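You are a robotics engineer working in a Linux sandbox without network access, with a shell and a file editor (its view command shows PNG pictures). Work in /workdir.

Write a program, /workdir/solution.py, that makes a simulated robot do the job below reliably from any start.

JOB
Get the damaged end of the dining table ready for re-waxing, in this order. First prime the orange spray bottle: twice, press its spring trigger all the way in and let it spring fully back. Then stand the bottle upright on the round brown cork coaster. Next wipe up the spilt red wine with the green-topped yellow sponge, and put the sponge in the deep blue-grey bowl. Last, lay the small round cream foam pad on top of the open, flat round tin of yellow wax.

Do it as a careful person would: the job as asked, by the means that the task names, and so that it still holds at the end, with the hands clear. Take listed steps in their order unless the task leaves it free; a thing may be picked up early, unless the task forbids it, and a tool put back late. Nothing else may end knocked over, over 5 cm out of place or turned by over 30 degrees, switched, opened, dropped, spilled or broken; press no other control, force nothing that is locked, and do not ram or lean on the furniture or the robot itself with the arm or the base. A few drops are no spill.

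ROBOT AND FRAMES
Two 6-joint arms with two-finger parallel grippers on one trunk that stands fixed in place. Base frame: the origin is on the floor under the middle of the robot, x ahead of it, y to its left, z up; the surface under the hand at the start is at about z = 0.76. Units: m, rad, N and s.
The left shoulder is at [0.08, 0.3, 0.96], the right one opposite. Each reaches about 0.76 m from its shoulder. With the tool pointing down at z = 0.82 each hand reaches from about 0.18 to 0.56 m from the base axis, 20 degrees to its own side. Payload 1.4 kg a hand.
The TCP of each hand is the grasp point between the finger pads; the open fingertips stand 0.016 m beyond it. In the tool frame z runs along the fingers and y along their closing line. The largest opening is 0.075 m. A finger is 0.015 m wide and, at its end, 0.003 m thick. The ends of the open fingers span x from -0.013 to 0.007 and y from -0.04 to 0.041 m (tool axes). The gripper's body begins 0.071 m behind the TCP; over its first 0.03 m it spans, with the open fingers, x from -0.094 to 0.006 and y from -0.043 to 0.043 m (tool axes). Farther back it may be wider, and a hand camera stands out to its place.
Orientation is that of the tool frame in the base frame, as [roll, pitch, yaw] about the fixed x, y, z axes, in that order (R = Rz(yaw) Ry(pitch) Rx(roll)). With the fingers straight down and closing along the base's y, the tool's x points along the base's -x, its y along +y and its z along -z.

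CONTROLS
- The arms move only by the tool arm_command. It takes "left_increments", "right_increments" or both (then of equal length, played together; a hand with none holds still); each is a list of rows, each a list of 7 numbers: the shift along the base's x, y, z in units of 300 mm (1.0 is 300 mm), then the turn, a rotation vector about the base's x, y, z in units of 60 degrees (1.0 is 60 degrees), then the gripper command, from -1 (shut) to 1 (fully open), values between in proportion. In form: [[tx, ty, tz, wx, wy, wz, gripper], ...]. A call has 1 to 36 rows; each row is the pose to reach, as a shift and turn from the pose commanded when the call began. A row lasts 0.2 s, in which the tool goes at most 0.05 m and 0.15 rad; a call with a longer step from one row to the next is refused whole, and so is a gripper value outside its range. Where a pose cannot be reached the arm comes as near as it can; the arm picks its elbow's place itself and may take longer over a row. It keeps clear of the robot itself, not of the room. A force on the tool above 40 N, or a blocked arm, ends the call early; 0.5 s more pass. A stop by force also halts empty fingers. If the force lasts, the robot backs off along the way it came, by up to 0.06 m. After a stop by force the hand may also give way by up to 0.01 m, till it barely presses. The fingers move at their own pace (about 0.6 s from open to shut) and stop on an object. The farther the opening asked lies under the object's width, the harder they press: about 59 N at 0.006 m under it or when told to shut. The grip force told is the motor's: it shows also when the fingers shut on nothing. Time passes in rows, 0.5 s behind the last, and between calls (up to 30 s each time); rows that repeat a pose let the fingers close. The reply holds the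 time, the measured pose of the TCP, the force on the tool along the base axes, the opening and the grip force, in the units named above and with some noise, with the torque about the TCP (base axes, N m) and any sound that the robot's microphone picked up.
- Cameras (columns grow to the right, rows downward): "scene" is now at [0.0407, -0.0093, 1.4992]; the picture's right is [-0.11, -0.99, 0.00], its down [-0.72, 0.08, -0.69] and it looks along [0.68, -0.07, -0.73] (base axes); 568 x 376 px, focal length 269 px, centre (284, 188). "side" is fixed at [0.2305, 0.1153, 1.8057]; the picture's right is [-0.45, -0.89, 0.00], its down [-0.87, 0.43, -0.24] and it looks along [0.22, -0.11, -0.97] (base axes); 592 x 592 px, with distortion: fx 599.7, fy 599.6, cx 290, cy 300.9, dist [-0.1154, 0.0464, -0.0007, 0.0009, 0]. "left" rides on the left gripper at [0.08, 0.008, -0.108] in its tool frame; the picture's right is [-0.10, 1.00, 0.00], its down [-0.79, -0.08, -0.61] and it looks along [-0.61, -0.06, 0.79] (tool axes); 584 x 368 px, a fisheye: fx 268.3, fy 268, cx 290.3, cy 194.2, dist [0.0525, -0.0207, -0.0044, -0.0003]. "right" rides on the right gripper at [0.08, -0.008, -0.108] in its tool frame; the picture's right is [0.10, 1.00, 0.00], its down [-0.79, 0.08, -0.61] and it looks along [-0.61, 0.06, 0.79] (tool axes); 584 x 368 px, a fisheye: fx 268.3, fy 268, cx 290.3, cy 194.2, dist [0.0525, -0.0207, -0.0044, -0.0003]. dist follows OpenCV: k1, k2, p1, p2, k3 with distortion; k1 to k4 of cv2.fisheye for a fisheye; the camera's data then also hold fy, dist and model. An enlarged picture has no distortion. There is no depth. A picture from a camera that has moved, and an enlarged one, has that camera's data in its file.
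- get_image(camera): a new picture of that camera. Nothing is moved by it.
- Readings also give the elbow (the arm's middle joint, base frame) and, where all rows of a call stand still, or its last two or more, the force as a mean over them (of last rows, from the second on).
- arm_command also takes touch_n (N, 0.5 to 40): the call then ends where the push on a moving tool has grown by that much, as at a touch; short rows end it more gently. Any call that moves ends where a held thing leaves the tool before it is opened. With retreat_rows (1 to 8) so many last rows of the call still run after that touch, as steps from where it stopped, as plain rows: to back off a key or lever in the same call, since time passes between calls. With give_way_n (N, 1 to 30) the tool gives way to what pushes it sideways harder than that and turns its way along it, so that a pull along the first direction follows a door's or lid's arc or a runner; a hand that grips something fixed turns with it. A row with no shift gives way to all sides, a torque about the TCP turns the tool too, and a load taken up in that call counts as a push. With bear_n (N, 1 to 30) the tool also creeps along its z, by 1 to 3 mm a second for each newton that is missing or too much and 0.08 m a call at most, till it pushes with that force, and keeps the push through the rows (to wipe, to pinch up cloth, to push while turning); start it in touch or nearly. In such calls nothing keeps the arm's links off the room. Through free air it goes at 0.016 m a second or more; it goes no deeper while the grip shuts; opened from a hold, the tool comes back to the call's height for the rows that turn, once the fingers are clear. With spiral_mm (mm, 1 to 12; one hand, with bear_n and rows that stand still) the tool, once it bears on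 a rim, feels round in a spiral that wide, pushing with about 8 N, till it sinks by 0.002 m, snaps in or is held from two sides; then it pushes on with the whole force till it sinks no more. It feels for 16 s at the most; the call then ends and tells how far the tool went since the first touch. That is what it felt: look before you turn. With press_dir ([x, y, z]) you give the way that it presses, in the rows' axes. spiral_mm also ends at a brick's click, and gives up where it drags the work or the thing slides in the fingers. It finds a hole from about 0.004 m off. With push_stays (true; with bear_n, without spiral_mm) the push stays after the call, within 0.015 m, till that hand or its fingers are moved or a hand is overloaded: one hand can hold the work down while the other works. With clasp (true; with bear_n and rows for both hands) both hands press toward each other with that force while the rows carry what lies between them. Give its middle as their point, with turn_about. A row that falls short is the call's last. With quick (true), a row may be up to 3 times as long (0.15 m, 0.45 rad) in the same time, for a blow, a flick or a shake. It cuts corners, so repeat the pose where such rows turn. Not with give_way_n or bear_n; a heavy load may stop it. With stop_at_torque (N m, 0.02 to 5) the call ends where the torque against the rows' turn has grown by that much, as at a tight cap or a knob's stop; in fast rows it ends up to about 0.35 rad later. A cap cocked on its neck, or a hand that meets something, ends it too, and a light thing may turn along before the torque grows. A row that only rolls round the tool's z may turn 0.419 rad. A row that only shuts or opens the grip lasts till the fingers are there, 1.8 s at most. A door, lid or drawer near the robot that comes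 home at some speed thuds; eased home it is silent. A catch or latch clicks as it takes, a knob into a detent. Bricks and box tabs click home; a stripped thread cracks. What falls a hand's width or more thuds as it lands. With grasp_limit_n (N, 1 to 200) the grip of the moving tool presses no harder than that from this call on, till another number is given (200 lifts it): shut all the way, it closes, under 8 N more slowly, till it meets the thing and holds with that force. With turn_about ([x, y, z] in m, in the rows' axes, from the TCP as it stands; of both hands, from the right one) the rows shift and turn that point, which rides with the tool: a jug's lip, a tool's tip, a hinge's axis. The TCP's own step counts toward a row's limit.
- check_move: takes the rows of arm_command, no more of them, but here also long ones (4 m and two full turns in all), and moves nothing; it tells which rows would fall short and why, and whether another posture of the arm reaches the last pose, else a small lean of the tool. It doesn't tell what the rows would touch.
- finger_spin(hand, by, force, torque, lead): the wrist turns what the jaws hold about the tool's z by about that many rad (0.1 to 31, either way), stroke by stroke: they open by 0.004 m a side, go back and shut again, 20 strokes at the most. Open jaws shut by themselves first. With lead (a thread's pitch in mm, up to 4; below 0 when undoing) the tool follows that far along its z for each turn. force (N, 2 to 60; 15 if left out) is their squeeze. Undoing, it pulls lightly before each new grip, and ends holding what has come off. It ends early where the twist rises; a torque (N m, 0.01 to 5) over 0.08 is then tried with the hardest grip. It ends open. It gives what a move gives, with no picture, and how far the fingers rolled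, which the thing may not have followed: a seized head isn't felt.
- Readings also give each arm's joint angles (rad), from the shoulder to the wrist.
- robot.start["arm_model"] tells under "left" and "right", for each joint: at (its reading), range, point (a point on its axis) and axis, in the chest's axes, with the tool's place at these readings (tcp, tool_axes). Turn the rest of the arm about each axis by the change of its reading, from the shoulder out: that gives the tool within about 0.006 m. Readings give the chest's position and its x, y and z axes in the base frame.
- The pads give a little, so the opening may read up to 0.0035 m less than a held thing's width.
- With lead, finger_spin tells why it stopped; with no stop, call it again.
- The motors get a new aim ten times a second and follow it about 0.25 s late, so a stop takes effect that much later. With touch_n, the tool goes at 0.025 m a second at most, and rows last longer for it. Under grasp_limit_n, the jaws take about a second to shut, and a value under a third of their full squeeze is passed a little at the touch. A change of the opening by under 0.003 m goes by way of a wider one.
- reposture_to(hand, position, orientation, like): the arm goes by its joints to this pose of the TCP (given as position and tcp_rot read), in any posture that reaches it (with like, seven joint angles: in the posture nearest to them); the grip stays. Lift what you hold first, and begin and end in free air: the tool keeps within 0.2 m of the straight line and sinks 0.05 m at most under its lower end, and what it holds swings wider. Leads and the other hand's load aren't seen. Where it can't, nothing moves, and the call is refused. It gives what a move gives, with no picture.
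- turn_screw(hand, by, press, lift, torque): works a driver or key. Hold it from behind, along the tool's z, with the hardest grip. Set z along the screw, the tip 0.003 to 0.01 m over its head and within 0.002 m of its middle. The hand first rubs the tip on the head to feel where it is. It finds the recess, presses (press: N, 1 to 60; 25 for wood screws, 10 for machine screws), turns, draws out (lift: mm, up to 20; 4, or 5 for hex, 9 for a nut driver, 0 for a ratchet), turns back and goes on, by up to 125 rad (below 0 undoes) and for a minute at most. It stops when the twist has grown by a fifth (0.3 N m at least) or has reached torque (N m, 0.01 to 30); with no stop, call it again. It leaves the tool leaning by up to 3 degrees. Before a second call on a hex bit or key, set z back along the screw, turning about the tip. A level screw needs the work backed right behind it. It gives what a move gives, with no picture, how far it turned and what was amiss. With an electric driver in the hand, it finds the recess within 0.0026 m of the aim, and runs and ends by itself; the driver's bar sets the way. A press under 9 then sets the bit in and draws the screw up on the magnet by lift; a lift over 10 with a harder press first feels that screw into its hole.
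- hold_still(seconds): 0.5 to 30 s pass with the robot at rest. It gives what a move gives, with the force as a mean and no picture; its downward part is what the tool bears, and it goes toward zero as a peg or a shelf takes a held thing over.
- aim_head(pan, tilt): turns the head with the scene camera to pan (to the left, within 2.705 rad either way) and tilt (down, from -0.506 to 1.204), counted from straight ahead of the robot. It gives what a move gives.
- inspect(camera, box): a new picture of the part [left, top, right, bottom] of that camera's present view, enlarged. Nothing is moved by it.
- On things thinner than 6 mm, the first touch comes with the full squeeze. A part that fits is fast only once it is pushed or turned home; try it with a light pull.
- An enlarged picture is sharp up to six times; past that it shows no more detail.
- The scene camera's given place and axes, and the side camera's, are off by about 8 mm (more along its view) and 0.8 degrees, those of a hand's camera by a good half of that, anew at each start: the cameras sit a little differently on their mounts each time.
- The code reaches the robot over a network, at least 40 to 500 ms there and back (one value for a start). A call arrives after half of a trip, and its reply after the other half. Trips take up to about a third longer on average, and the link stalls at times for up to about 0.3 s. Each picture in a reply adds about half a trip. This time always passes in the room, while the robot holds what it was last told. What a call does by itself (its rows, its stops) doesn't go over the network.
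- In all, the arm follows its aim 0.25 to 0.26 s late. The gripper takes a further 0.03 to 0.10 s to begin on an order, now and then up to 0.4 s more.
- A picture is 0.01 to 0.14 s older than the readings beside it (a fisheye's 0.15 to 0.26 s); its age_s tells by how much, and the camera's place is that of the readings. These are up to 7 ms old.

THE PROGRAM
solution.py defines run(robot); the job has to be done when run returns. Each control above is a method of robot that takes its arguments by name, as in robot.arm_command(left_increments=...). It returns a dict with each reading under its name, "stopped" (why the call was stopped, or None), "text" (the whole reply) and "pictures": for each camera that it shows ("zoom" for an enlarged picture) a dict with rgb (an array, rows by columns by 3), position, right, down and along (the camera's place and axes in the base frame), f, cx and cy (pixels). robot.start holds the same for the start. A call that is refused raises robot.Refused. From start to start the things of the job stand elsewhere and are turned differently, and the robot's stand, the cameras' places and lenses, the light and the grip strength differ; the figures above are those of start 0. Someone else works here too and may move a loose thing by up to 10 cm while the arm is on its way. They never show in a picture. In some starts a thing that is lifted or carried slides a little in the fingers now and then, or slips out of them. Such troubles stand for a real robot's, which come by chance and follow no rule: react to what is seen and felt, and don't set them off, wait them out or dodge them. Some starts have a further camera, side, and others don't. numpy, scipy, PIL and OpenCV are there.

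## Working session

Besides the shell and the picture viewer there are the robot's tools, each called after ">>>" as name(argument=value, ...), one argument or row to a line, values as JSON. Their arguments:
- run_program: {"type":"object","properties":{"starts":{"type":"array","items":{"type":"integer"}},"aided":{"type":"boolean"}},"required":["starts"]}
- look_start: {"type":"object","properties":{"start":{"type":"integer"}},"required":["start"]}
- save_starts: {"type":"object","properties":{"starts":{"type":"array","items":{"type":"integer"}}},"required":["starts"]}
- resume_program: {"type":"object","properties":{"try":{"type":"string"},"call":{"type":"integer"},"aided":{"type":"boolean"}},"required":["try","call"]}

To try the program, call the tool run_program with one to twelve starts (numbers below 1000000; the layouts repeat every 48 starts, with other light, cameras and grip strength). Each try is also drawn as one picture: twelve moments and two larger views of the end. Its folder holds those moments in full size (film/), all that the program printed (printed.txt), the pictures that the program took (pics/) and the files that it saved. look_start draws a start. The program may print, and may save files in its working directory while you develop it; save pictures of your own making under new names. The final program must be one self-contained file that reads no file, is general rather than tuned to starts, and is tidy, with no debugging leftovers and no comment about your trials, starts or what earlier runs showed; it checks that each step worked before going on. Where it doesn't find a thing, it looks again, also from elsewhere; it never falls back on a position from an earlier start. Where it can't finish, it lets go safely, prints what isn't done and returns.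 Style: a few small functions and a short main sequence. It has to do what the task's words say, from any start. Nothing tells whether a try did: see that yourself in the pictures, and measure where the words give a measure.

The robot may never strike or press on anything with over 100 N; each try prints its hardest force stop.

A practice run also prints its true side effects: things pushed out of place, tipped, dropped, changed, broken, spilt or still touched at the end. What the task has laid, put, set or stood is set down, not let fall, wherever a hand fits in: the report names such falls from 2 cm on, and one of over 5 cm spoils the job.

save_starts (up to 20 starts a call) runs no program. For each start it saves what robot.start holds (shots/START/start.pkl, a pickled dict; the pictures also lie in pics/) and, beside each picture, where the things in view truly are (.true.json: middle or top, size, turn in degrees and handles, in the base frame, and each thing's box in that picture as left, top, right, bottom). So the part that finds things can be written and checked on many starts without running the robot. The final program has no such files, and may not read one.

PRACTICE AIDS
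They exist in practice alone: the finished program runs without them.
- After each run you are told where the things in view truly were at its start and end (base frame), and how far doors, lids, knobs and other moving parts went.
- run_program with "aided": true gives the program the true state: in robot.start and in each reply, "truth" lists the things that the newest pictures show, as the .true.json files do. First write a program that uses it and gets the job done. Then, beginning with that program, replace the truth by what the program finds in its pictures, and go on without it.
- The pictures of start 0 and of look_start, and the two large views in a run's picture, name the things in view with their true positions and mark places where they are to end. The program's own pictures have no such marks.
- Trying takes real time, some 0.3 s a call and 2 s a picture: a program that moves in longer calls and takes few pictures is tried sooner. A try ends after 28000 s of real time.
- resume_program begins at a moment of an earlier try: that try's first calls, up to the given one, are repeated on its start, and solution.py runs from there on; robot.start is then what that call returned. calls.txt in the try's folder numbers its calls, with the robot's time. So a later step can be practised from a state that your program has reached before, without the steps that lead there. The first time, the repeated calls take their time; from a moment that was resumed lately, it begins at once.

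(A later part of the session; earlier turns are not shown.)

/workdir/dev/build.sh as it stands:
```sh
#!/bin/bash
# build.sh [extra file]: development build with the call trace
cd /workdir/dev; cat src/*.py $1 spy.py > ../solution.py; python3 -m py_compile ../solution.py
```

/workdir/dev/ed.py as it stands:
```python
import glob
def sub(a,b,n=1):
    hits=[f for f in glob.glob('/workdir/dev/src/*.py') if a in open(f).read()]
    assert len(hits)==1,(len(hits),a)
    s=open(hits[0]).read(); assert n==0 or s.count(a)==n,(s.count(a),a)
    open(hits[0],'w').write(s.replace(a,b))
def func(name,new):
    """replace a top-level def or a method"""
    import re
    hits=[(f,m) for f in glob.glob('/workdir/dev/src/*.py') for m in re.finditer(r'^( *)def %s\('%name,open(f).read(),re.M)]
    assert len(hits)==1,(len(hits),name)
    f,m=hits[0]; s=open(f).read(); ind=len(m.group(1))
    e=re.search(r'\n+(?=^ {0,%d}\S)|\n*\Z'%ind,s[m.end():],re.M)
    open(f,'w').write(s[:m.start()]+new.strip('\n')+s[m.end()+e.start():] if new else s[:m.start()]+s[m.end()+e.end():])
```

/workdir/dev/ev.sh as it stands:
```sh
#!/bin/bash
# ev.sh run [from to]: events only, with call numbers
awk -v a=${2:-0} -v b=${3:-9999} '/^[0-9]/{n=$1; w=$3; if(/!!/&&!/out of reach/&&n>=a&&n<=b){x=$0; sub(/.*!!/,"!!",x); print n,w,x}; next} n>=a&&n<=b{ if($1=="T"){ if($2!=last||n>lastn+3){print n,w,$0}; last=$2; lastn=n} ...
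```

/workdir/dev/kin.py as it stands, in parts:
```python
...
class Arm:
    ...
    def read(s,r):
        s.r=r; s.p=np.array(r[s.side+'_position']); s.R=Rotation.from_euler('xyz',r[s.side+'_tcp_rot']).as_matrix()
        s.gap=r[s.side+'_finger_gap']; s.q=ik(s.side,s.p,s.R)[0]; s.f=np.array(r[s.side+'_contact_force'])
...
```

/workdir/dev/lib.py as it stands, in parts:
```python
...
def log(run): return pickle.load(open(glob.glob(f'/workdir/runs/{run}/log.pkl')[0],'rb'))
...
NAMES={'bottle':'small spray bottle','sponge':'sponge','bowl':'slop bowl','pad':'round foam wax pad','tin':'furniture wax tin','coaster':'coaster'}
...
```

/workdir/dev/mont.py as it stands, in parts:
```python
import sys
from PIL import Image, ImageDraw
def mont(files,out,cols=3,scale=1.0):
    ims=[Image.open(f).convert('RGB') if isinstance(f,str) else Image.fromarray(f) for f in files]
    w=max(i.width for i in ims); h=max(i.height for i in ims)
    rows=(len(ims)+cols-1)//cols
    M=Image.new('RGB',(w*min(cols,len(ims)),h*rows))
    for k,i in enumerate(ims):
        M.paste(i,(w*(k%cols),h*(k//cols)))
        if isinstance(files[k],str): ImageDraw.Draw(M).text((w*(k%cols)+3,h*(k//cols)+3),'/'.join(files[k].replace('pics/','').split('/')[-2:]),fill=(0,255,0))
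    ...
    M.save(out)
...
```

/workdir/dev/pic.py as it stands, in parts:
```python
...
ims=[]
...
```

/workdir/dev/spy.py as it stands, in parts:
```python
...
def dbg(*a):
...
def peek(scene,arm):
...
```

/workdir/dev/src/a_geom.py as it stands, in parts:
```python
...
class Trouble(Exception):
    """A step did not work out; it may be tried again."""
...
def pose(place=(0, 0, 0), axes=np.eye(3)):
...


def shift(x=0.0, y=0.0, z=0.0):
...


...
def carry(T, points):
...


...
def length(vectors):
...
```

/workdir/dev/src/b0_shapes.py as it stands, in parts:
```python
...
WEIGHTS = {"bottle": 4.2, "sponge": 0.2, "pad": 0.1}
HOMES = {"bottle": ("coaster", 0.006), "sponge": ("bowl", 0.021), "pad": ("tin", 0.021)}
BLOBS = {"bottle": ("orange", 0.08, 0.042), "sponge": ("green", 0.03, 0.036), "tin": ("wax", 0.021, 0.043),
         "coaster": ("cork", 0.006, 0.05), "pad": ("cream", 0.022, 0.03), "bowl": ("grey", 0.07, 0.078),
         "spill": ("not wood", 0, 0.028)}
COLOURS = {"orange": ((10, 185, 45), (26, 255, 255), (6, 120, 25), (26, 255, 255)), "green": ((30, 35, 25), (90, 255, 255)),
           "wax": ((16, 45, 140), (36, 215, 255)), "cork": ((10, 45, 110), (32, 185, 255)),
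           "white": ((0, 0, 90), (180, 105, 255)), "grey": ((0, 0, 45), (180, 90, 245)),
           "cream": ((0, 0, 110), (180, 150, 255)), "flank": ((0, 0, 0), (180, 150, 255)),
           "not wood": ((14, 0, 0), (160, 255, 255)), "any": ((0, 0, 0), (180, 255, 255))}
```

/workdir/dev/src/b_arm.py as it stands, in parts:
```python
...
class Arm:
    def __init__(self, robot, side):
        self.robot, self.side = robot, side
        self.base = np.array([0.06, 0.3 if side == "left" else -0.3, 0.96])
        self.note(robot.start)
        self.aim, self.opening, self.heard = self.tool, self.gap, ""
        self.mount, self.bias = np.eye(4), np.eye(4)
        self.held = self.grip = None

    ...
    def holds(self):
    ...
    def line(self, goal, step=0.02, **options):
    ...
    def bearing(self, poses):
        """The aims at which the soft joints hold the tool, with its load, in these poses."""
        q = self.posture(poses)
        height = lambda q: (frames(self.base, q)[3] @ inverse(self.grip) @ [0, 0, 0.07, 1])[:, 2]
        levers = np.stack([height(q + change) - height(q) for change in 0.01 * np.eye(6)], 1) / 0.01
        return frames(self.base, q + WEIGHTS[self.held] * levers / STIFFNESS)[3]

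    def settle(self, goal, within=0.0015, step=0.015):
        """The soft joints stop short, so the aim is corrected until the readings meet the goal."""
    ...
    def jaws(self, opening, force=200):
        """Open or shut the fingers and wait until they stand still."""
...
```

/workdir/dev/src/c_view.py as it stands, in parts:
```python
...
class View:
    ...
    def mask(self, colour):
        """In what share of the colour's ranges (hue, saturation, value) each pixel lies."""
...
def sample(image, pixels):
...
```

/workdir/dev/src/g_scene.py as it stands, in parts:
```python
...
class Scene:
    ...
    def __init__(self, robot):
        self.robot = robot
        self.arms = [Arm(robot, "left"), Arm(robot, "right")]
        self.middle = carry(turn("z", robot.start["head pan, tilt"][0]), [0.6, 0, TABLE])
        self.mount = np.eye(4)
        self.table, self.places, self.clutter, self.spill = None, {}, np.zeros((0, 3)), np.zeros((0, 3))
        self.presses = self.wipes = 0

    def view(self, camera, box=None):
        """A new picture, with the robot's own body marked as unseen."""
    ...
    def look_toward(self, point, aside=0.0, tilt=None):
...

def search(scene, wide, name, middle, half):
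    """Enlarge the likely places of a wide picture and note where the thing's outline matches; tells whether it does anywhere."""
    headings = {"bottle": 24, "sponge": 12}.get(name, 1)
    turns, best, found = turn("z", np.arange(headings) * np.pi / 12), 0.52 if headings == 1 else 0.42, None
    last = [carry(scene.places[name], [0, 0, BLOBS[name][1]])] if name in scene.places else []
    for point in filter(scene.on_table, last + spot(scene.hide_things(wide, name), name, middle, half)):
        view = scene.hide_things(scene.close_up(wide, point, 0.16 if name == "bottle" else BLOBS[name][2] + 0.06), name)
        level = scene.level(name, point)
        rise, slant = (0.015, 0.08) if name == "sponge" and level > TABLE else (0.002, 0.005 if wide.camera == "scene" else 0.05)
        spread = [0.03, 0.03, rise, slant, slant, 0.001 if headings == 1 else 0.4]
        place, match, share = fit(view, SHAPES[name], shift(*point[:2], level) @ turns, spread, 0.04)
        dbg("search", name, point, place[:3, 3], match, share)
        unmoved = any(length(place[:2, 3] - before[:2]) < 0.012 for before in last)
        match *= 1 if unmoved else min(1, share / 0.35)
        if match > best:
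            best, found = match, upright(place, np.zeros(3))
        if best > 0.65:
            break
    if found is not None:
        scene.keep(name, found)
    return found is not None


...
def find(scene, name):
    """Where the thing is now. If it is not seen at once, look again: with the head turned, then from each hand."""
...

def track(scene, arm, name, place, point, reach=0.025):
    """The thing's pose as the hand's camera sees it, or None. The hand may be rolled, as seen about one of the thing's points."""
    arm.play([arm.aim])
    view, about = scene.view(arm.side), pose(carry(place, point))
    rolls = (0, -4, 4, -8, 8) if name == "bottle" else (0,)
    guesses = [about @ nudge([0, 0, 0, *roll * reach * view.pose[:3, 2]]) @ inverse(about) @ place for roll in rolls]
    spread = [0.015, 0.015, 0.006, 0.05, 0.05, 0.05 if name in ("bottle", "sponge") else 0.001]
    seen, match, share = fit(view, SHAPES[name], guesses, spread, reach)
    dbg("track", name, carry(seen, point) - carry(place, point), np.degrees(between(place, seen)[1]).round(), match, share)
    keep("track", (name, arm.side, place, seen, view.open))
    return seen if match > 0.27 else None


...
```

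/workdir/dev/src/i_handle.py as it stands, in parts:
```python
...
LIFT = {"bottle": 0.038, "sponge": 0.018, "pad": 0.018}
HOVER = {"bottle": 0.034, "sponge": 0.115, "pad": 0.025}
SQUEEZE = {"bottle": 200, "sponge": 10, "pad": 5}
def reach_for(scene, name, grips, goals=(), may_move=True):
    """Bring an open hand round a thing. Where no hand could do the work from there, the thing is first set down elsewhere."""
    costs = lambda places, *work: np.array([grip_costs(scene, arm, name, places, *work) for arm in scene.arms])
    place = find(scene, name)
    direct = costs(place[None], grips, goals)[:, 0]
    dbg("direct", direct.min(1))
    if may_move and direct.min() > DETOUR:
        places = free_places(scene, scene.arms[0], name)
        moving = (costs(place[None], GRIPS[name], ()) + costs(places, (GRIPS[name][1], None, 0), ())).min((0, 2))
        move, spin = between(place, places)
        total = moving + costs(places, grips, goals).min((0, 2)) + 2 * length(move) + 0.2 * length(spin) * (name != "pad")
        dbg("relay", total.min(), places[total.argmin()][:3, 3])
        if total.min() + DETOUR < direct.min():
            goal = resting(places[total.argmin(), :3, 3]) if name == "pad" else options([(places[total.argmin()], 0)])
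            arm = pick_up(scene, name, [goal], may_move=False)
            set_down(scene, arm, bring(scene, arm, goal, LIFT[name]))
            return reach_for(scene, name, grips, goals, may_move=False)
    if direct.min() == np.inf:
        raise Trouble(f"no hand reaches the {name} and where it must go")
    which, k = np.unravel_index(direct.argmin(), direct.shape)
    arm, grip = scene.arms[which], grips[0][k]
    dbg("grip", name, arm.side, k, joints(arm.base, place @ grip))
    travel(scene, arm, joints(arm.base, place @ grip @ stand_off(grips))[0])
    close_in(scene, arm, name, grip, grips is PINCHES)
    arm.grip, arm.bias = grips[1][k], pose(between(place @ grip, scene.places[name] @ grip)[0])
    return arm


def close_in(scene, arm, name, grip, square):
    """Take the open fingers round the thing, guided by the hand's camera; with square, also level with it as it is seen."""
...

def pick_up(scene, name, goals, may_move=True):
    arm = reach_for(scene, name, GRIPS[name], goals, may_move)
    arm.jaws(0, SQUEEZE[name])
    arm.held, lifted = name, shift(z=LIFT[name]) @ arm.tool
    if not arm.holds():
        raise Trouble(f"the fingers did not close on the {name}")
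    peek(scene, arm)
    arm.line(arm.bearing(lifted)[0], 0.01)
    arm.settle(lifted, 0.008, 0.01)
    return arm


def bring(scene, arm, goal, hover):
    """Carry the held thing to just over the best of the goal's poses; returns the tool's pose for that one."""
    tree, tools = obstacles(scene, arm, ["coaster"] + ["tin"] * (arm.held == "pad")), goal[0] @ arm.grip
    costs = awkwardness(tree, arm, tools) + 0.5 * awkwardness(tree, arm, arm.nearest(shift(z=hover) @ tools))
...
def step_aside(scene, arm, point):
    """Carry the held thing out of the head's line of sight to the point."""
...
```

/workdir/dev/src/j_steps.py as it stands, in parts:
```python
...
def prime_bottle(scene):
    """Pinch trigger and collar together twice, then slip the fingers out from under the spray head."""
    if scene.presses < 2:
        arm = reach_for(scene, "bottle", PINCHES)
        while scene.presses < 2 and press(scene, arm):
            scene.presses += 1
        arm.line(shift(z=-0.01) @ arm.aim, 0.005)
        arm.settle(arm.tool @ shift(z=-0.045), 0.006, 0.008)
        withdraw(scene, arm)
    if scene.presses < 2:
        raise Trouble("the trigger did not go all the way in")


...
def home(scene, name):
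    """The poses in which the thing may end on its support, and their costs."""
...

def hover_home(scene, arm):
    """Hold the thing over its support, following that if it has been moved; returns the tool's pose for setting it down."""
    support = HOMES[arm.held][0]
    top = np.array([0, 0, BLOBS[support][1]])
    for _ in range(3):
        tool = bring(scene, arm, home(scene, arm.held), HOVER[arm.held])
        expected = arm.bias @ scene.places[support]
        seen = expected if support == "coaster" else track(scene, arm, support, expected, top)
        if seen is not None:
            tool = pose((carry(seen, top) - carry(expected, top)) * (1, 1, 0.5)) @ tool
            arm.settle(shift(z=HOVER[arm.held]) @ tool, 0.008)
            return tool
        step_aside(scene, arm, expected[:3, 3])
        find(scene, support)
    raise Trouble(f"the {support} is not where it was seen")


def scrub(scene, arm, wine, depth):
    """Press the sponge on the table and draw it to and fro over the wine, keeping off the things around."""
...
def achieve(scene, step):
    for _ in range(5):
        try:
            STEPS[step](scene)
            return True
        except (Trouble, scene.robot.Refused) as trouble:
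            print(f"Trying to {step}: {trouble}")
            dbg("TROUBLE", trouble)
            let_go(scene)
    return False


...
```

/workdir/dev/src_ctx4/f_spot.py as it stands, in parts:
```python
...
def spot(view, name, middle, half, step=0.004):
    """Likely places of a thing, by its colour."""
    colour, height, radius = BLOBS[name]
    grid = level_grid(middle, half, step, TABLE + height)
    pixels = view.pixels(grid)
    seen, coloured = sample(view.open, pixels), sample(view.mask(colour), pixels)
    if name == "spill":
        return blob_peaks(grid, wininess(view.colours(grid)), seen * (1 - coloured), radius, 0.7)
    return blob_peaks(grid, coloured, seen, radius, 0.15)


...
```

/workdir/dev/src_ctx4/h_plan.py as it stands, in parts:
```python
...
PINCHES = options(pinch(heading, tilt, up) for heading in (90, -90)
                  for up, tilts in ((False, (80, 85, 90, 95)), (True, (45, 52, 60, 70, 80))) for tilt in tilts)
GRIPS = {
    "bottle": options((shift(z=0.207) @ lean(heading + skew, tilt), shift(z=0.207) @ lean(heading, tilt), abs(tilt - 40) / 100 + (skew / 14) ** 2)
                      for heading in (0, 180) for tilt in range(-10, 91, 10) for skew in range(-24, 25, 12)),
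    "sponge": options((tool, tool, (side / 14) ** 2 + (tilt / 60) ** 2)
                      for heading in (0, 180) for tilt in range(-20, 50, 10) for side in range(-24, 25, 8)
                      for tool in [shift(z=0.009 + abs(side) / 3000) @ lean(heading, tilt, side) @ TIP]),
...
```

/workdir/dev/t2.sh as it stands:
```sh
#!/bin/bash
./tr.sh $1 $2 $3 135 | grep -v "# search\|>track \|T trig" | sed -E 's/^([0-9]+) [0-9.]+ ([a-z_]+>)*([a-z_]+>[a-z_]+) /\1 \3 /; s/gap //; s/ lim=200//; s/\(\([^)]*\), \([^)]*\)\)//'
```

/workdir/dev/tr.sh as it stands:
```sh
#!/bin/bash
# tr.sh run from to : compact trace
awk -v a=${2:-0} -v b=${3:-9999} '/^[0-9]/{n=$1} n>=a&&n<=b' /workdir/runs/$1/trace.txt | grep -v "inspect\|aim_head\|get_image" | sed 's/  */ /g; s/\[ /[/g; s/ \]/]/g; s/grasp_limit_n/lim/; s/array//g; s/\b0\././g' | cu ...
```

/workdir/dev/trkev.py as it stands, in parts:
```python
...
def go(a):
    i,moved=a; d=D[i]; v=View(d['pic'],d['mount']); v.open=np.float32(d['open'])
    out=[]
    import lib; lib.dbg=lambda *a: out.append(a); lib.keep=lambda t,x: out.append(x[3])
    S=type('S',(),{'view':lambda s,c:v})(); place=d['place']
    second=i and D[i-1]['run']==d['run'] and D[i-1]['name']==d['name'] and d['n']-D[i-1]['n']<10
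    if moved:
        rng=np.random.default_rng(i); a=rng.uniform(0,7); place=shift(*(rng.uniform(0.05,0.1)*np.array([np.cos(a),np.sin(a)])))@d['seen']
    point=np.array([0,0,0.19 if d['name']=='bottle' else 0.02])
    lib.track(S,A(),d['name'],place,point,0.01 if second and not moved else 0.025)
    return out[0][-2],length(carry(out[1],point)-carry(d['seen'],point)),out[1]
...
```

```bash
cd /workdir/dev; cat > t.py <<'EOF'
from lib import *
import os
for d in sorted(glob.glob('../runs/01[3679]_start*')+glob.glob('../runs/020_start*')):
    L=log(os.path.basename(d)); last={}; out=[]
    for t,r in L:
        if not isinstance(r,dict): continue
        names=[x['name'] for x in r.get('truth',[]) if 'centre' in x]
        for x in r.get('truth',[]):
            if 'centre' not in x or 'trigger' in x['name'] or 'soup' in x['name']: continue
            c=np.array(x['centre']); k=x['name']
            if k in last and 0.012<length(c-last[k])<0.13:
                st=r.get('state',r); near=min(length(c-st[s+'_position']) for s in ('left','right'))
                gap=min(st[s+'_finger_gap'] for s in ('left','right'))
                if gap>0.07 or near>0.16: out.append((k[-8:],r.get('n'),r['stack'][-2],(1000*(c-last[k])).round().astype(int).tolist()))
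            last[k]=c
    if out: print(d[8:],out[:4])
EOF
python3 t.py
```

```text
013_start101 [('y bottle', 124, 'bring', [36, 3, -32])]
013_start102 [('y bottle', 59, 'press', [-13, 4, -4]), ('ner fork', 161, 'reach_for', [40, 0, 0]), ('ner fork', 162, 'reach_for', [-40, 0, 0]), ('ner fork', 162, 'reach_for', [40, 0, 0])]
013_start126 [('ner fork', 157, 'reach_for', [40, 0, 0]), ('ner fork', 158, 'reach_for', [-40, 0, 0]), ('ner fork', 158, 'reach_for', [40, 0, 0]), ('ner fork', 159, 'settle', [-40, 0, 0])]
013_start128 [('y bottle', 66, 'settle', [-15, -1, 2]), ('ner fork', 221, 'settle', [29, 28, 0]), ('ner fork', 222, 'settle', [-29, -28, 0]), ('ner fork', 222, 'settle', [29, 28, 0])]
013_start131 [('ner fork', 179, 'settle', [40, 0, 0]), ('ner fork', 180, 'settle', [-40, 0, 0]), ('ner fork', 180, 'settle', [40, 0, 0]), ('ner fork', 181, 'settle', [-40, 0, 0])]
013_start97 [('ner fork', 147, 'settle', [28, 28, 0]), ('ner fork', 148, 'settle', [-28, -28, 0]), ('ner fork', 148, 'settle', [28, 28, 0]), ('ner fork', 149, 'settle', [-28, -28, 0])]
016_start101 [('ner fork', 215, 'bring', [40, 0, 0]), ('ner fork', 216, 'hover_home', [-40, 0, 0]), ('ner fork', 216, 'hover_home', [40, 0, 0]), ('ner fork', 217, 'track', [-40, 0, 0])]
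016_start152 [('y bottle', 64, 'settle', [-7, 10, 2]), ('sponge', 145, 'withdraw', [13, -2, 1]), ('ner fork', 164, 'reach_for', [40, 0, 0]), ('ner fork', 165, 'reach_for', [-40, 0, 0])]
016_start153 [('ner fork', 179, 'reach_for', [40, 0, 0]), ('ner fork', 180, 'settle', [-40, 0, 0]), ('ner fork', 180, 'settle', [40, 0, 0]), ('ner fork', 181, 'close_in', [-40, 0, 0])]
016_start154 [('ner fork', 182, 'reach_for', [29, 28, 0]), ('ner fork', 183, 'settle', [-29, -28, 0]), ('ner fork', 183, 'settle', [29, 28, 0]), ('ner fork', 184, 'close_in', [-29, -28, 0])]
016_start155 [('ner fork', 178, 'reach_for', [40, 0, 0]), ('ner fork', 179, 'reach_for', [-40, 0, 0]), ('ner fork', 179, 'reach_for', [40, 0, 0]), ('ner fork', 180, 'settle', [-40, 0, 0])]
016_start157 [('y bottle', 94, 'settle', [-7, 10, 0]), ('sponge', 182, 'withdraw', [11, 3, 4]), ('ner fork', 209, 'reach_for', [40, 0, 0]), ('ner fork', 210, 'reach_for', [-40, 0, 0])]
017_start144 [('ner fork', 171, 'reach_for', [40, 0, 0]), ('ner fork', 172, 'settle', [-40, 0, 0]), ('ner fork', 172, 'settle', [40, 0, 0]), ('ner fork', 173, 'close_in', [-40, 0, 0])]
017_start145 [('ner fork', 128, 'settle', [28, 28, 0]), ('ner fork', 129, 'settle', [-28, -28, 0]), ('ner fork', 129, 'settle', [28, 28, 0]), ('ner fork', 130, 'close_in', [-28, -28, 0])]
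017_start147 [('ner fork', 225, 'reach_for', [40, 0, 0]), ('ner fork', 226, 'settle', [-40, 0, 0]), ('ner fork', 226, 'settle', [40, 0, 0]), ('ner fork', 227, 'close_in', [-40, 0, 0])]
017_start151 [('ner fork', 123, 'pick_up', [40, 0, 0]), ('ner fork', 124, 'pick_up', [-40, 0, 0]), ('ner fork', 124, 'pick_up', [40, 0, 0]), ('ner fork', 125, 'pick_up', [-40, 0, 0])]
017_start156 [('ner fork', 197, 'reach_for', [40, 0, 0]), ('ner fork', 198, 'reach_for', [-40, 0, 0]), ('ner fork', 198, 'reach_for', [40, 0, 0]), ('ner fork', 199, 'settle', [-40, 0, 0])]
017_start158 [('ner fork', 171, 'reach_for', [40, 0, 0]), ('ner fork', 172, 'settle', [-40, 0, 0]), ('ner fork', 175, 'settle', [40, 0, 0]), ('ner fork', 176, 'settle', [-40, 0, 0])]
017_start159 [('ner fork', 161, 'reach_for', [40, 0, 0]), ('ner fork', 162, 'reach_for', [-40, 0, 0]), ('ner fork', 162, 'reach_for', [40, 0, 0]), ('ner fork', 163, 'close_in', [-40, 0, 0])]
017_start160 [('ner fork', 110, 'reach_for', [40, 0, 0]), ('ner fork', 111, 'settle', [-40, 0, 0]), ('ner fork', 111, 'settle', [40, 0, 0]), ('ner fork', 112, 'close_in', [-40, 0, 0])]
019_start145 [('y bottle', 63, 'settle', [-10, -14, -2]), ('ner fork', 121, 'settle', [28, 28, 0]), ('ner fork', 122, 'settle', [-28, -28, 0]), ('ner fork', 122, 'settle', [28, 28, 0])]
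019_start146 [('ner fork', 193, 'reach_for', [40, 0, 0]), ('ner fork', 194, 'reach_for', [-40, 0, 0]), ('ner fork', 194, 'reach_for', [40, 0, 0]), ('ner fork', 195, 'settle', [-40, 0, 0])]
019_start148 [('ner fork', 207, 'reach_for', [40, 0, 0]), ('ner fork', 208, 'reach_for', [-40, 0, 0]), ('ner fork', 208, 'reach_for', [40, 0, 0]), ('ner fork', 209, 'settle', [-40, 0, 0])]
019_start161 [('ner fork', 170, 'reach_for', [40, 0, 0]), ('ner fork', 171, 'reach_for', [-40, 0, 0]), ('ner fork', 171, 'reach_for', [40, 0, 0]), ('ner fork', 172, 'close_in', [-40, 0, 0])]
019_start162 [('y bottle', 59, 'settle', [-10, -12, 2]), ('y bottle', 60, 'settle', [16, 20, 0]), ('ner fork', 162, 'reach_for', [40, 0, 0]), ('ner fork', 163, 'settle', [-40, 0, 0])]
019_start163 [('ner fork', 216, 'settle', [40, 0, 0]), ('ner fork', 217, 'settle', [-40, 0, 0]), ('ner fork', 217, 'settle', [40, 0, 0]), ('ner fork', 218, 'settle', [-40, 0, 0])]
019_start164 [('ner fork', 161, 'reach_for', [40, 0, 0]), ('ner fork', 162, 'reach_for', [-40, 0, 0]), ('ner fork', 162, 'reach_for', [40, 0, 0]), ('ner fork', 163, 'settle', [-40, 0, 0])]
019_start165 [('ner fork', 152, 'reach_for', [40, 0, 0]), ('ner fork', 153, 'settle', [-40, 0, 0]), ('ner fork', 153, 'settle', [40, 0, 0]), ('ner fork', 154, 'close_in', [-40, 0, 0])]
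020_start166 [('y bottle', 66, 'settle', [9, -13, 2]), ('y bottle', 69, 'withdraw', [-9, -16, -2]), ('ner fork', 183, 'reach_for', [28, 29, 0]), ('ner fork', 184, 'settle', [-28, -29, 0])]
020_start167 [('sponge', 175, 'withdraw', [13, -5, 11]), ('ner fork', 192, 'reach_for', [40, 0, 0]), ('ner fork', 193, 'reach_for', [-40, 0, 0]), ('ner fork', 193, 'reach_for', [40, 0, 0])]
020_start168 [('ner fork', 138, 'bring', [40, 0, 0]), ('ner fork', 139, 'settle', [-40, 0, 0]), ('ner fork', 139, 'settle', [40, 0, 0]), ('ner fork', 140, 'settle', [-40, 0, 0])]
020_start169 [('ner fork', 209, 'bring', [40, 0, 0]), ('ner fork', 210, 'hover_home', [-40, 0, 0]), ('ner fork', 210, 'hover_home', [40, 0, 0]), ('ner fork', 211, 'track', [-40, 0, 0])]
020_start170 [('ner fork', 246, 'reach_for', [40, 0, 0]), ('ner fork', 247, 'reach_for', [-40, 0, 0]), ('ner fork', 247, 'reach_for', [40, 0, 0]), ('ner fork', 248, 'settle', [-40, 0, 0])]
020_start171 [('ner fork', 167, 'reach_for', [40, 0, 0]), ('ner fork', 168, 'reach_for', [-40, 0, 0]), ('ner fork', 168, 'reach_for', [40, 0, 0]), ('ner fork', 169, 'close_in', [-40, 0, 0])]
020_start172 [('ner fork', 203, 'reach_for', [40, 0, 0]), ('ner fork', 204, 'settle', [-40, 0, 0]), ('ner fork', 204, 'settle', [40, 0, 0]), ('ner fork', 205, 'close_in', [-40, 0, 0])]
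020_start173 [('ner fork', 218, 'bring', [40, 0, 0]), ('ner fork', 219, 'hover_home', [-40, 0, 0]), ('ner fork', 219, 'hover_home', [40, 0, 0]), ('ner fork', 220, 'track', [-40, 0, 0])]
```

```bash
cd /workdir/dev; for a in "019_145 52 66" "019_162 50 62" "020_166 56 72"; do set -- $a; ./ev.sh $1 0 $2 | grep "# grip" | tail -1;  ./t2.sh $1 $2 $3 | grep -v "press>jaws" | cut -c1-100; done; python3 pic.py 3 0.7 019_145:56 019_162:54 020_166:60
```

```text
42 # grip bottle right 10 [[.528 .392 2.596 -1.316 -.537 .038]]
52 settle>line R n7 d[16. 32.5 -2.5] p[.392 -.006 .907] F[-2.6 -1.9 2.3] .0748/.0 
 T bot [.395, -.017, .873] -29.0 1
53 settle>line R n1 d[.7 2.3 -1.9] p[.393 -.004 .903] F[-.9 -2.8 3.8] .0748/.3 
 T bot [.395, -.018, .873] -28.0 1
 T bot [.391, -.016, .874] -26.0 4
 T bot [.391, -.016, .875] -26.0 4
 # press .053 True
 T bot [.389, -.015, .874] -26.0 3
 T bot [.388, -.015, .875] -25.0 5
 # press .053 True
 T bot [.386, -.014, .874] -25.0 4
62 prime_bottle>line R n4 d[. -. -10.] p[.393 -.001 .899] F[-1.6 -.9 4.7] .0748/.9 
 T bot [.385, -.015, .874] -25.0 3
63 settle>line R n9 d[-18.9 -40.7 3.4] p[.374 -.041 .892] F[1.4 1.9 -2.8] .0745/.1 
 T bot [.375, -.029, .872] -4.0 0
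64 settle>line R n2 d[.6 -.8 8.4] p[.373 -.043 .898] F[1.5 1. -4.] .0745/.6 
65 withdraw>jaws R n2 d[. . .] p[.373 -.043 .898] F[1.4 2.2 -3.3] .0745/.1
66 withdraw>line R n5 d[-13.2 -22.5 19.4] p[.363 -.064 .922] F[1.4 1.4 -4.] .0745/.0 
 T bot [.374, -.03, .872] -2.0 0
 # travel 42 3.236 -.02 .035
40 # grip bottle right 3 [[.973 1. 1.539 -1.057 .241 -.112]]
 T bot [.467, .231, .872] 133.0 0
 # press .053 True
 T bot [.465, .233, .872] 132.0 0
 T bot [.468, .229, .873] 132.0 1
 # press .053 True
 T bot [.466, .23, .872] 129.0 0
58 prime_bottle>line R n4 d[-. -. -10.] p[.471 .229 .917] F[-1.9 -.8 2.5] .0749/.1 
59 settle>line R n9 d[-32.4 -30.8 -5.] p[.441 .201 .906] F[3.2 4.3 -1.9] .0749/.5 
 T bot [.456, .218, .874] 133.0 8
60 settle>line R n1 d[-1.5 -1.9 4.9] p[.439 .198 .906] F[2.4 3.6 -4.6] .0749/.0 
 T bot [.472, .238, .874] 133.0 6
61 settle>line R n1 d[. .3 4.9] p[.439 .198 .91] F[2.8 3.7 -2.4] .0749/.0 
 T bot [.466, .23, .872] 133.0 0
62 withdraw>jaws R n2 d[-. -. .] p[.439 .198 .91] F[2. 2.1 -2.5] .0749/.1
 T bot [.464, .229, .873] 133.0 1
43 # grip bottle right 5 [[.789 .77 1.394 .958 -.911 1.481]]
56 settle>line R n1 d[-1.5 -.9 -3.] p[.248 .132 .911] F[2.6 .7 -1.] .0746/.1 
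 T bot [.256, .121, .874] -132.0 3
 # press .046 True
 T bot [.259, .122, .873] -132.0 2
 T bot [.259, .122, .875] -133.0 5
 # press .045 True
 T bot [.261, .124, .875] -133.0 4
65 prime_bottle>line R n4 d[-. -. -10.] p[.249 .135 .91] F[-.4 .4 1.] .0746/.4 
 T bot [.263, .125, .874] -133.0 3
66 settle>line R n9 d[24.4 -26.8 26.7] p[.269 .107 .927] F[-3.6 -1. -.8] .0746/.5 
 T bot [.272, .112, .876] -136.0 8
67 settle>line R n2 d[3.3 1. 7.6] p[.273 .108 .935] F[-4. -1.6 -2.2] .0746/.1 
 T bot [.272, .114, .875] -139.0 6
68 withdraw>jaws R n2 d[. -. .] p[.273 .108 .935] F[-3.4 -1.8 -1.2] .0746/.4
69 withdraw>line R n6 d[12.7 -14.1 37.] p[.288 .091 .962] F[-4. -3.4 -2.4] .0746/.0 
 T bot [.263, .098, .873] -130.0 1
 # travel 0 3.897 -.013 .028
70 withdraw>travel R n36 d[52. -375.2 410.] p[.338 -.281 1.385] F[.1 2.3 1.4] .0746/.0 
 T bot [.264, .096, .872] -130.0 0
71 withdraw>travel R n6 d[-28. -17.9 18.] p[.312 -.298 1.404] F[.9 -1.3 1.7] .0746/.0 
```

View /workdir/dev/m.png

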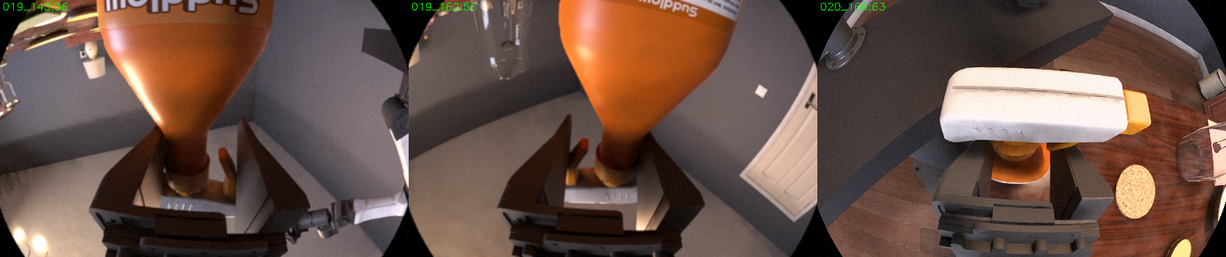

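```bash
cd /workdir/dev; cat > t.py <<'EOF'
from lib import *
import os
for d in sorted(glob.glob('../runs/01[79]_start*')+glob.glob('../runs/020_start*')):
    L=log(os.path.basename(d)); out=[]; cmd=None
    for t,r in L:
        if t!='arm_command': continue
        s='left' if 'left_increments' in r['kw'] else 'right'
        if not .02<r[s+'_finger_gap']<.027 or r[s+'_grasp_force']<30: continue
        z=[x['centre'][2]-.872 for x in r['truth'] if x['name']==NAMES['bottle']]; z=round(1000*z[0]) if z else -99
        dz=r['kw'][s+'_increments'][-1][2]*300; st=r['stack']
        if st[-1]=='jaws': z0=r[s+'_position'][2]
        elif st[-2:]==['pick_up','line']: pred=dz; cmd=dz; rise=1000*(r[s+'_position'][2]-z0); zl=z
        elif st[-3:]==['pick_up','settle','line']: cmd+=dz; rise=1000*(r[s+'_position'][2]-z0); zl=z
        elif st[-1]=='travel' and cmd and len(r['kw'][s+'_increments'])<36: out.append('%d/%d>%d'%(cmd-pred+38-rise,zl,z)); cmd=None
    print(d[8:11]+d[-3:],*out,end='; ')
EOF
python3 t.py
```

```text
017144 0/38>38; 017145 13/34>41; 017147 19/38>32 5/2>17; 017151 12/33>33; 017156 15/32>33; 017158 8/37>43; 017159 11/37>40; 017160 12/36>41; 019145 7/31>48; 019146 28/31>22 11/36>44; 019148 20/28>18 9/36>42; 019161 17/35>48; 019162 14/32>41; 019163 12/37>50 16/38>48; 019164 13/33>44; 019165 7/31>23; 020166 5/33>43; 020167 16/35>25; 020168 11/35>15 22/32>20 3/15>8 3/40>30; 020169 1/37>31 14/32>39; 020170 27/27>9 14/32>29; 020171 6/31>49; 020172 3/36>27; 020173 7/31>36 11/35>35; 
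```

```bash
cd /workdir/dev; export OMP_NUM_THREADS=1 OPENBLAS_NUM_THREADS=1; cat > e1.py <<'EOF'
from ed import *
sub('sample(view.open, pixels), sample(view.mask(colour), pixels)','sample(view.open, pixels), sample(np.floor(view.mask(colour)), pixels)')
sub('''        arm.line(shift(z=-0.01) @ arm.aim, 0.005)
        arm.settle(arm.tool @ shift(z=-0.045), 0.006, 0.008)
''','''        lowered, ahead = shift(z=-0.012) @ arm.tool, arm.tool[:2, 2]
        arm.settle(lowered, 0.004, 0.005)
        arm.settle(shift(*-0.05 * ahead / length(ahead)) @ lowered, 0.012, 0.008)
''')
sub("self.held = self.grip = None","self.held = self.grip = self.weight = None")
sub("q + WEIGHTS[self.held] * levers","q + self.weight * levers")
func("pick_up",'''
def pick_up(scene, name, goals, may_move=True):
    """Grip and lift the thing, and learn from the arm's sag how heavily it bears."""
    arm = reach_for(scene, name, GRIPS[name], goals, may_move)
    arm.jaws(0, SQUEEZE[name])
    arm.held, arm.weight, lifted = name, WEIGHTS[name], shift(z=LIFT[name]) @ arm.tool
    if not arm.holds():
        raise Trouble(f"the fingers did not close on the {name}")
    peek(scene, arm)
    aim = arm.bearing(lifted)[0]
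    arm.line(aim, 0.01)
    arm.settle(lifted, 0.008, 0.01)
    arm.weight *= np.clip(((arm.aim - arm.tool)[2, 3] - 0.014) / (aim - lifted)[2, 3], 1, 1.4)
    return arm
''')
sub('''    close_in(scene, arm, name, grip, grips is PINCHES)
''','''    if scene.failures < 3 and moved(scene, name):
        raise Trouble(f"the {name} has been moved")
    close_in(scene, arm, name, grip, grips is PINCHES)
''')
sub("self.presses = self.wipes = 0","self.presses = self.wipes = self.failures = 0")
sub("match > 0.27 else","match > 0.42 - 0.06 * scene.failures else")
sub('''    for _ in range(5):
        try:''','''    for scene.failures in range(6):
        try:''')
func("hover_home",'''
def hover_home(scene, arm):
    """Hold the thing over its support, following that if it has been moved; returns the tool's pose for setting it down."""
    support = HOMES[arm.held][0]
    top = np.array([0, 0, BLOBS[support][1]])
    for last_try in (False, False, True):
        tool = bring(scene, arm, home(scene, arm.held), HOVER[arm.held])
        expected = arm.bias @ scene.places[support]
        if last_try or not moved(scene, support):
            seen = expected if last_try or support == "coaster" else track(scene, arm, support, expected, top)
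            if seen is not None:
                break
        step_aside(scene, arm, scene.places[support][:3, 3])
        find(scene, support)
    tool = pose((carry(seen, top) - carry(expected, top)) * (1, 1, 0.5)) @ tool
    arm.settle(shift(z=HOVER[arm.held]) @ tool, 0.008)
    return tool
''')
sub('''def search(scene, wide, name, middle, half):''','''def search(scene, wide, name, middle, half, least=0.5):''')
sub("0.52 if headings == 1 else 0.42, None","least - 0.08 * (headings > 1), None")
sub('''def track(scene''','''def moved(scene, name):
    """Whether the head, looking past the arm, clearly sees the thing away from where it was."""
    trial, before = copy.copy(scene), scene.places[name][:3, 3]
    trial.places = dict(scene.places)
    search(trial, scene.look_toward(before), name, before, 0.2, 0.65)
    dbg("moved", name, trial.places[name][:3, 3] - before)
    return 0.015 < length(trial.places[name][:3, 3] - before) < 0.13


def track(scene''')
EOF
python3 e1.py; sed -i "s/{'view':lambda s,c:v}/{'view':lambda s,c:v,'failures':0}/" trkev.py; python3 trkev.py sponge,tin
```

```text
('sponge', False) 48 low [0.43 0.44 0.45 0.46 0.57 0.6  0.62 0.87] median 0.97 false [0.27 0.27 0.28 0.29 0.3  0.3  0.3  0.33 0.35 0.44]
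   changed []
('tin', False) 29 low [0.   0.   0.   0.36 0.36 0.57 0.67 0.76] median 0.91 false [0.14 0.14 0.16 0.23 0.3  0.38 0.47 0.53 0.62 0.92]
   changed []
```

View /workdir/dev/m.png

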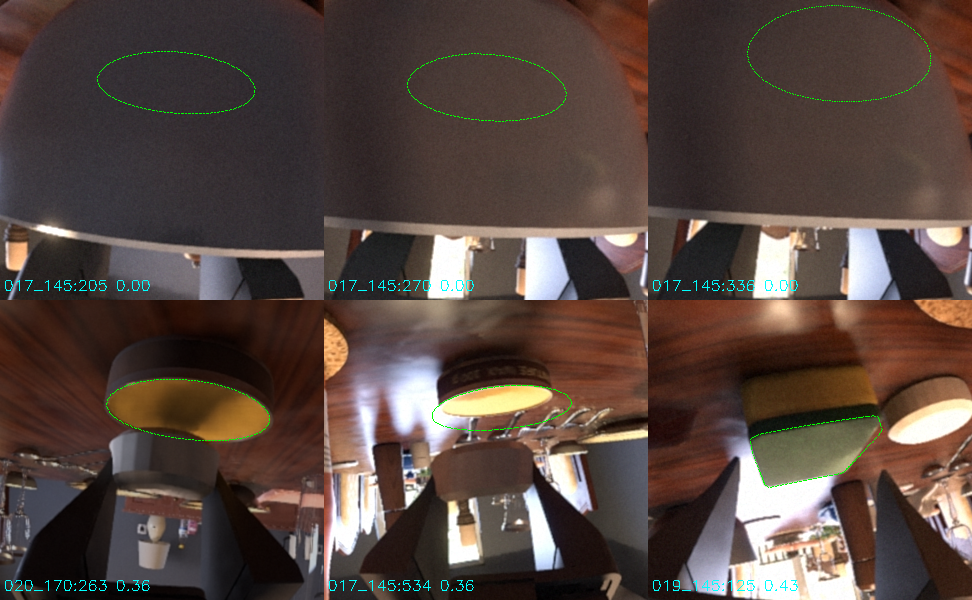

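```bash
cd /workdir/dev; export OMP_NUM_THREADS=1 OPENBLAS_NUM_THREADS=1; python3 - <<'EOF'
s=open('src/b0_shapes.py').read()
s=s[:s.index('COLOURS')]+'''COLOURS = {"orange": ((10, 185, 45), (26, 255, 255), (6, 120, 25), (26, 255, 255)),
           "green": ((30, 35, 25), (90, 255, 255), (25, 20, 12), (90, 255, 255)),
           "wax": ((16, 45, 140), (36, 215, 255), (15, 45, 50), (36, 245, 255)),
           "cork": ((10, 45, 110), (32, 185, 255)), "white": ((0, 0, 90), (180, 105, 255)), "grey": ((0, 0, 45), (180, 90, 245)),
           "cream": ((0, 0, 110), (180, 150, 255)), "flank": ((0, 0, 0), (180, 150, 255)),
           "not wood": ((14, 0, 0), (160, 255, 255)), "any": ((0, 0, 0), (180, 255, 255))}
'''
open('src/b0_shapes.py','w').write(s)
EOF
python3 trkev.py sponge,tin; ./build.sh
```

```text
('sponge', False) 48 low [0.57 0.6  0.62 0.85 0.88 0.89 0.89 0.9 ] median 0.98 false [0.29 0.29 0.3  0.3  0.32 0.32 0.35 0.35 0.43 0.44]
   changed [('017_145', 125, 3), ('017_145', 131, 4), ('017_151', 116, 4), ('017_151', 120, 4), ('019_145', 120, 4), ('019_145', 125, 4)]
('tin', False) 29 low [0.   0.   0.   0.43 0.78 0.85 0.9  0.91] median 0.97 false [0.14 0.17 0.19 0.23 0.27 0.38 0.46 0.51 0.61 0.97]
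   changed []
```

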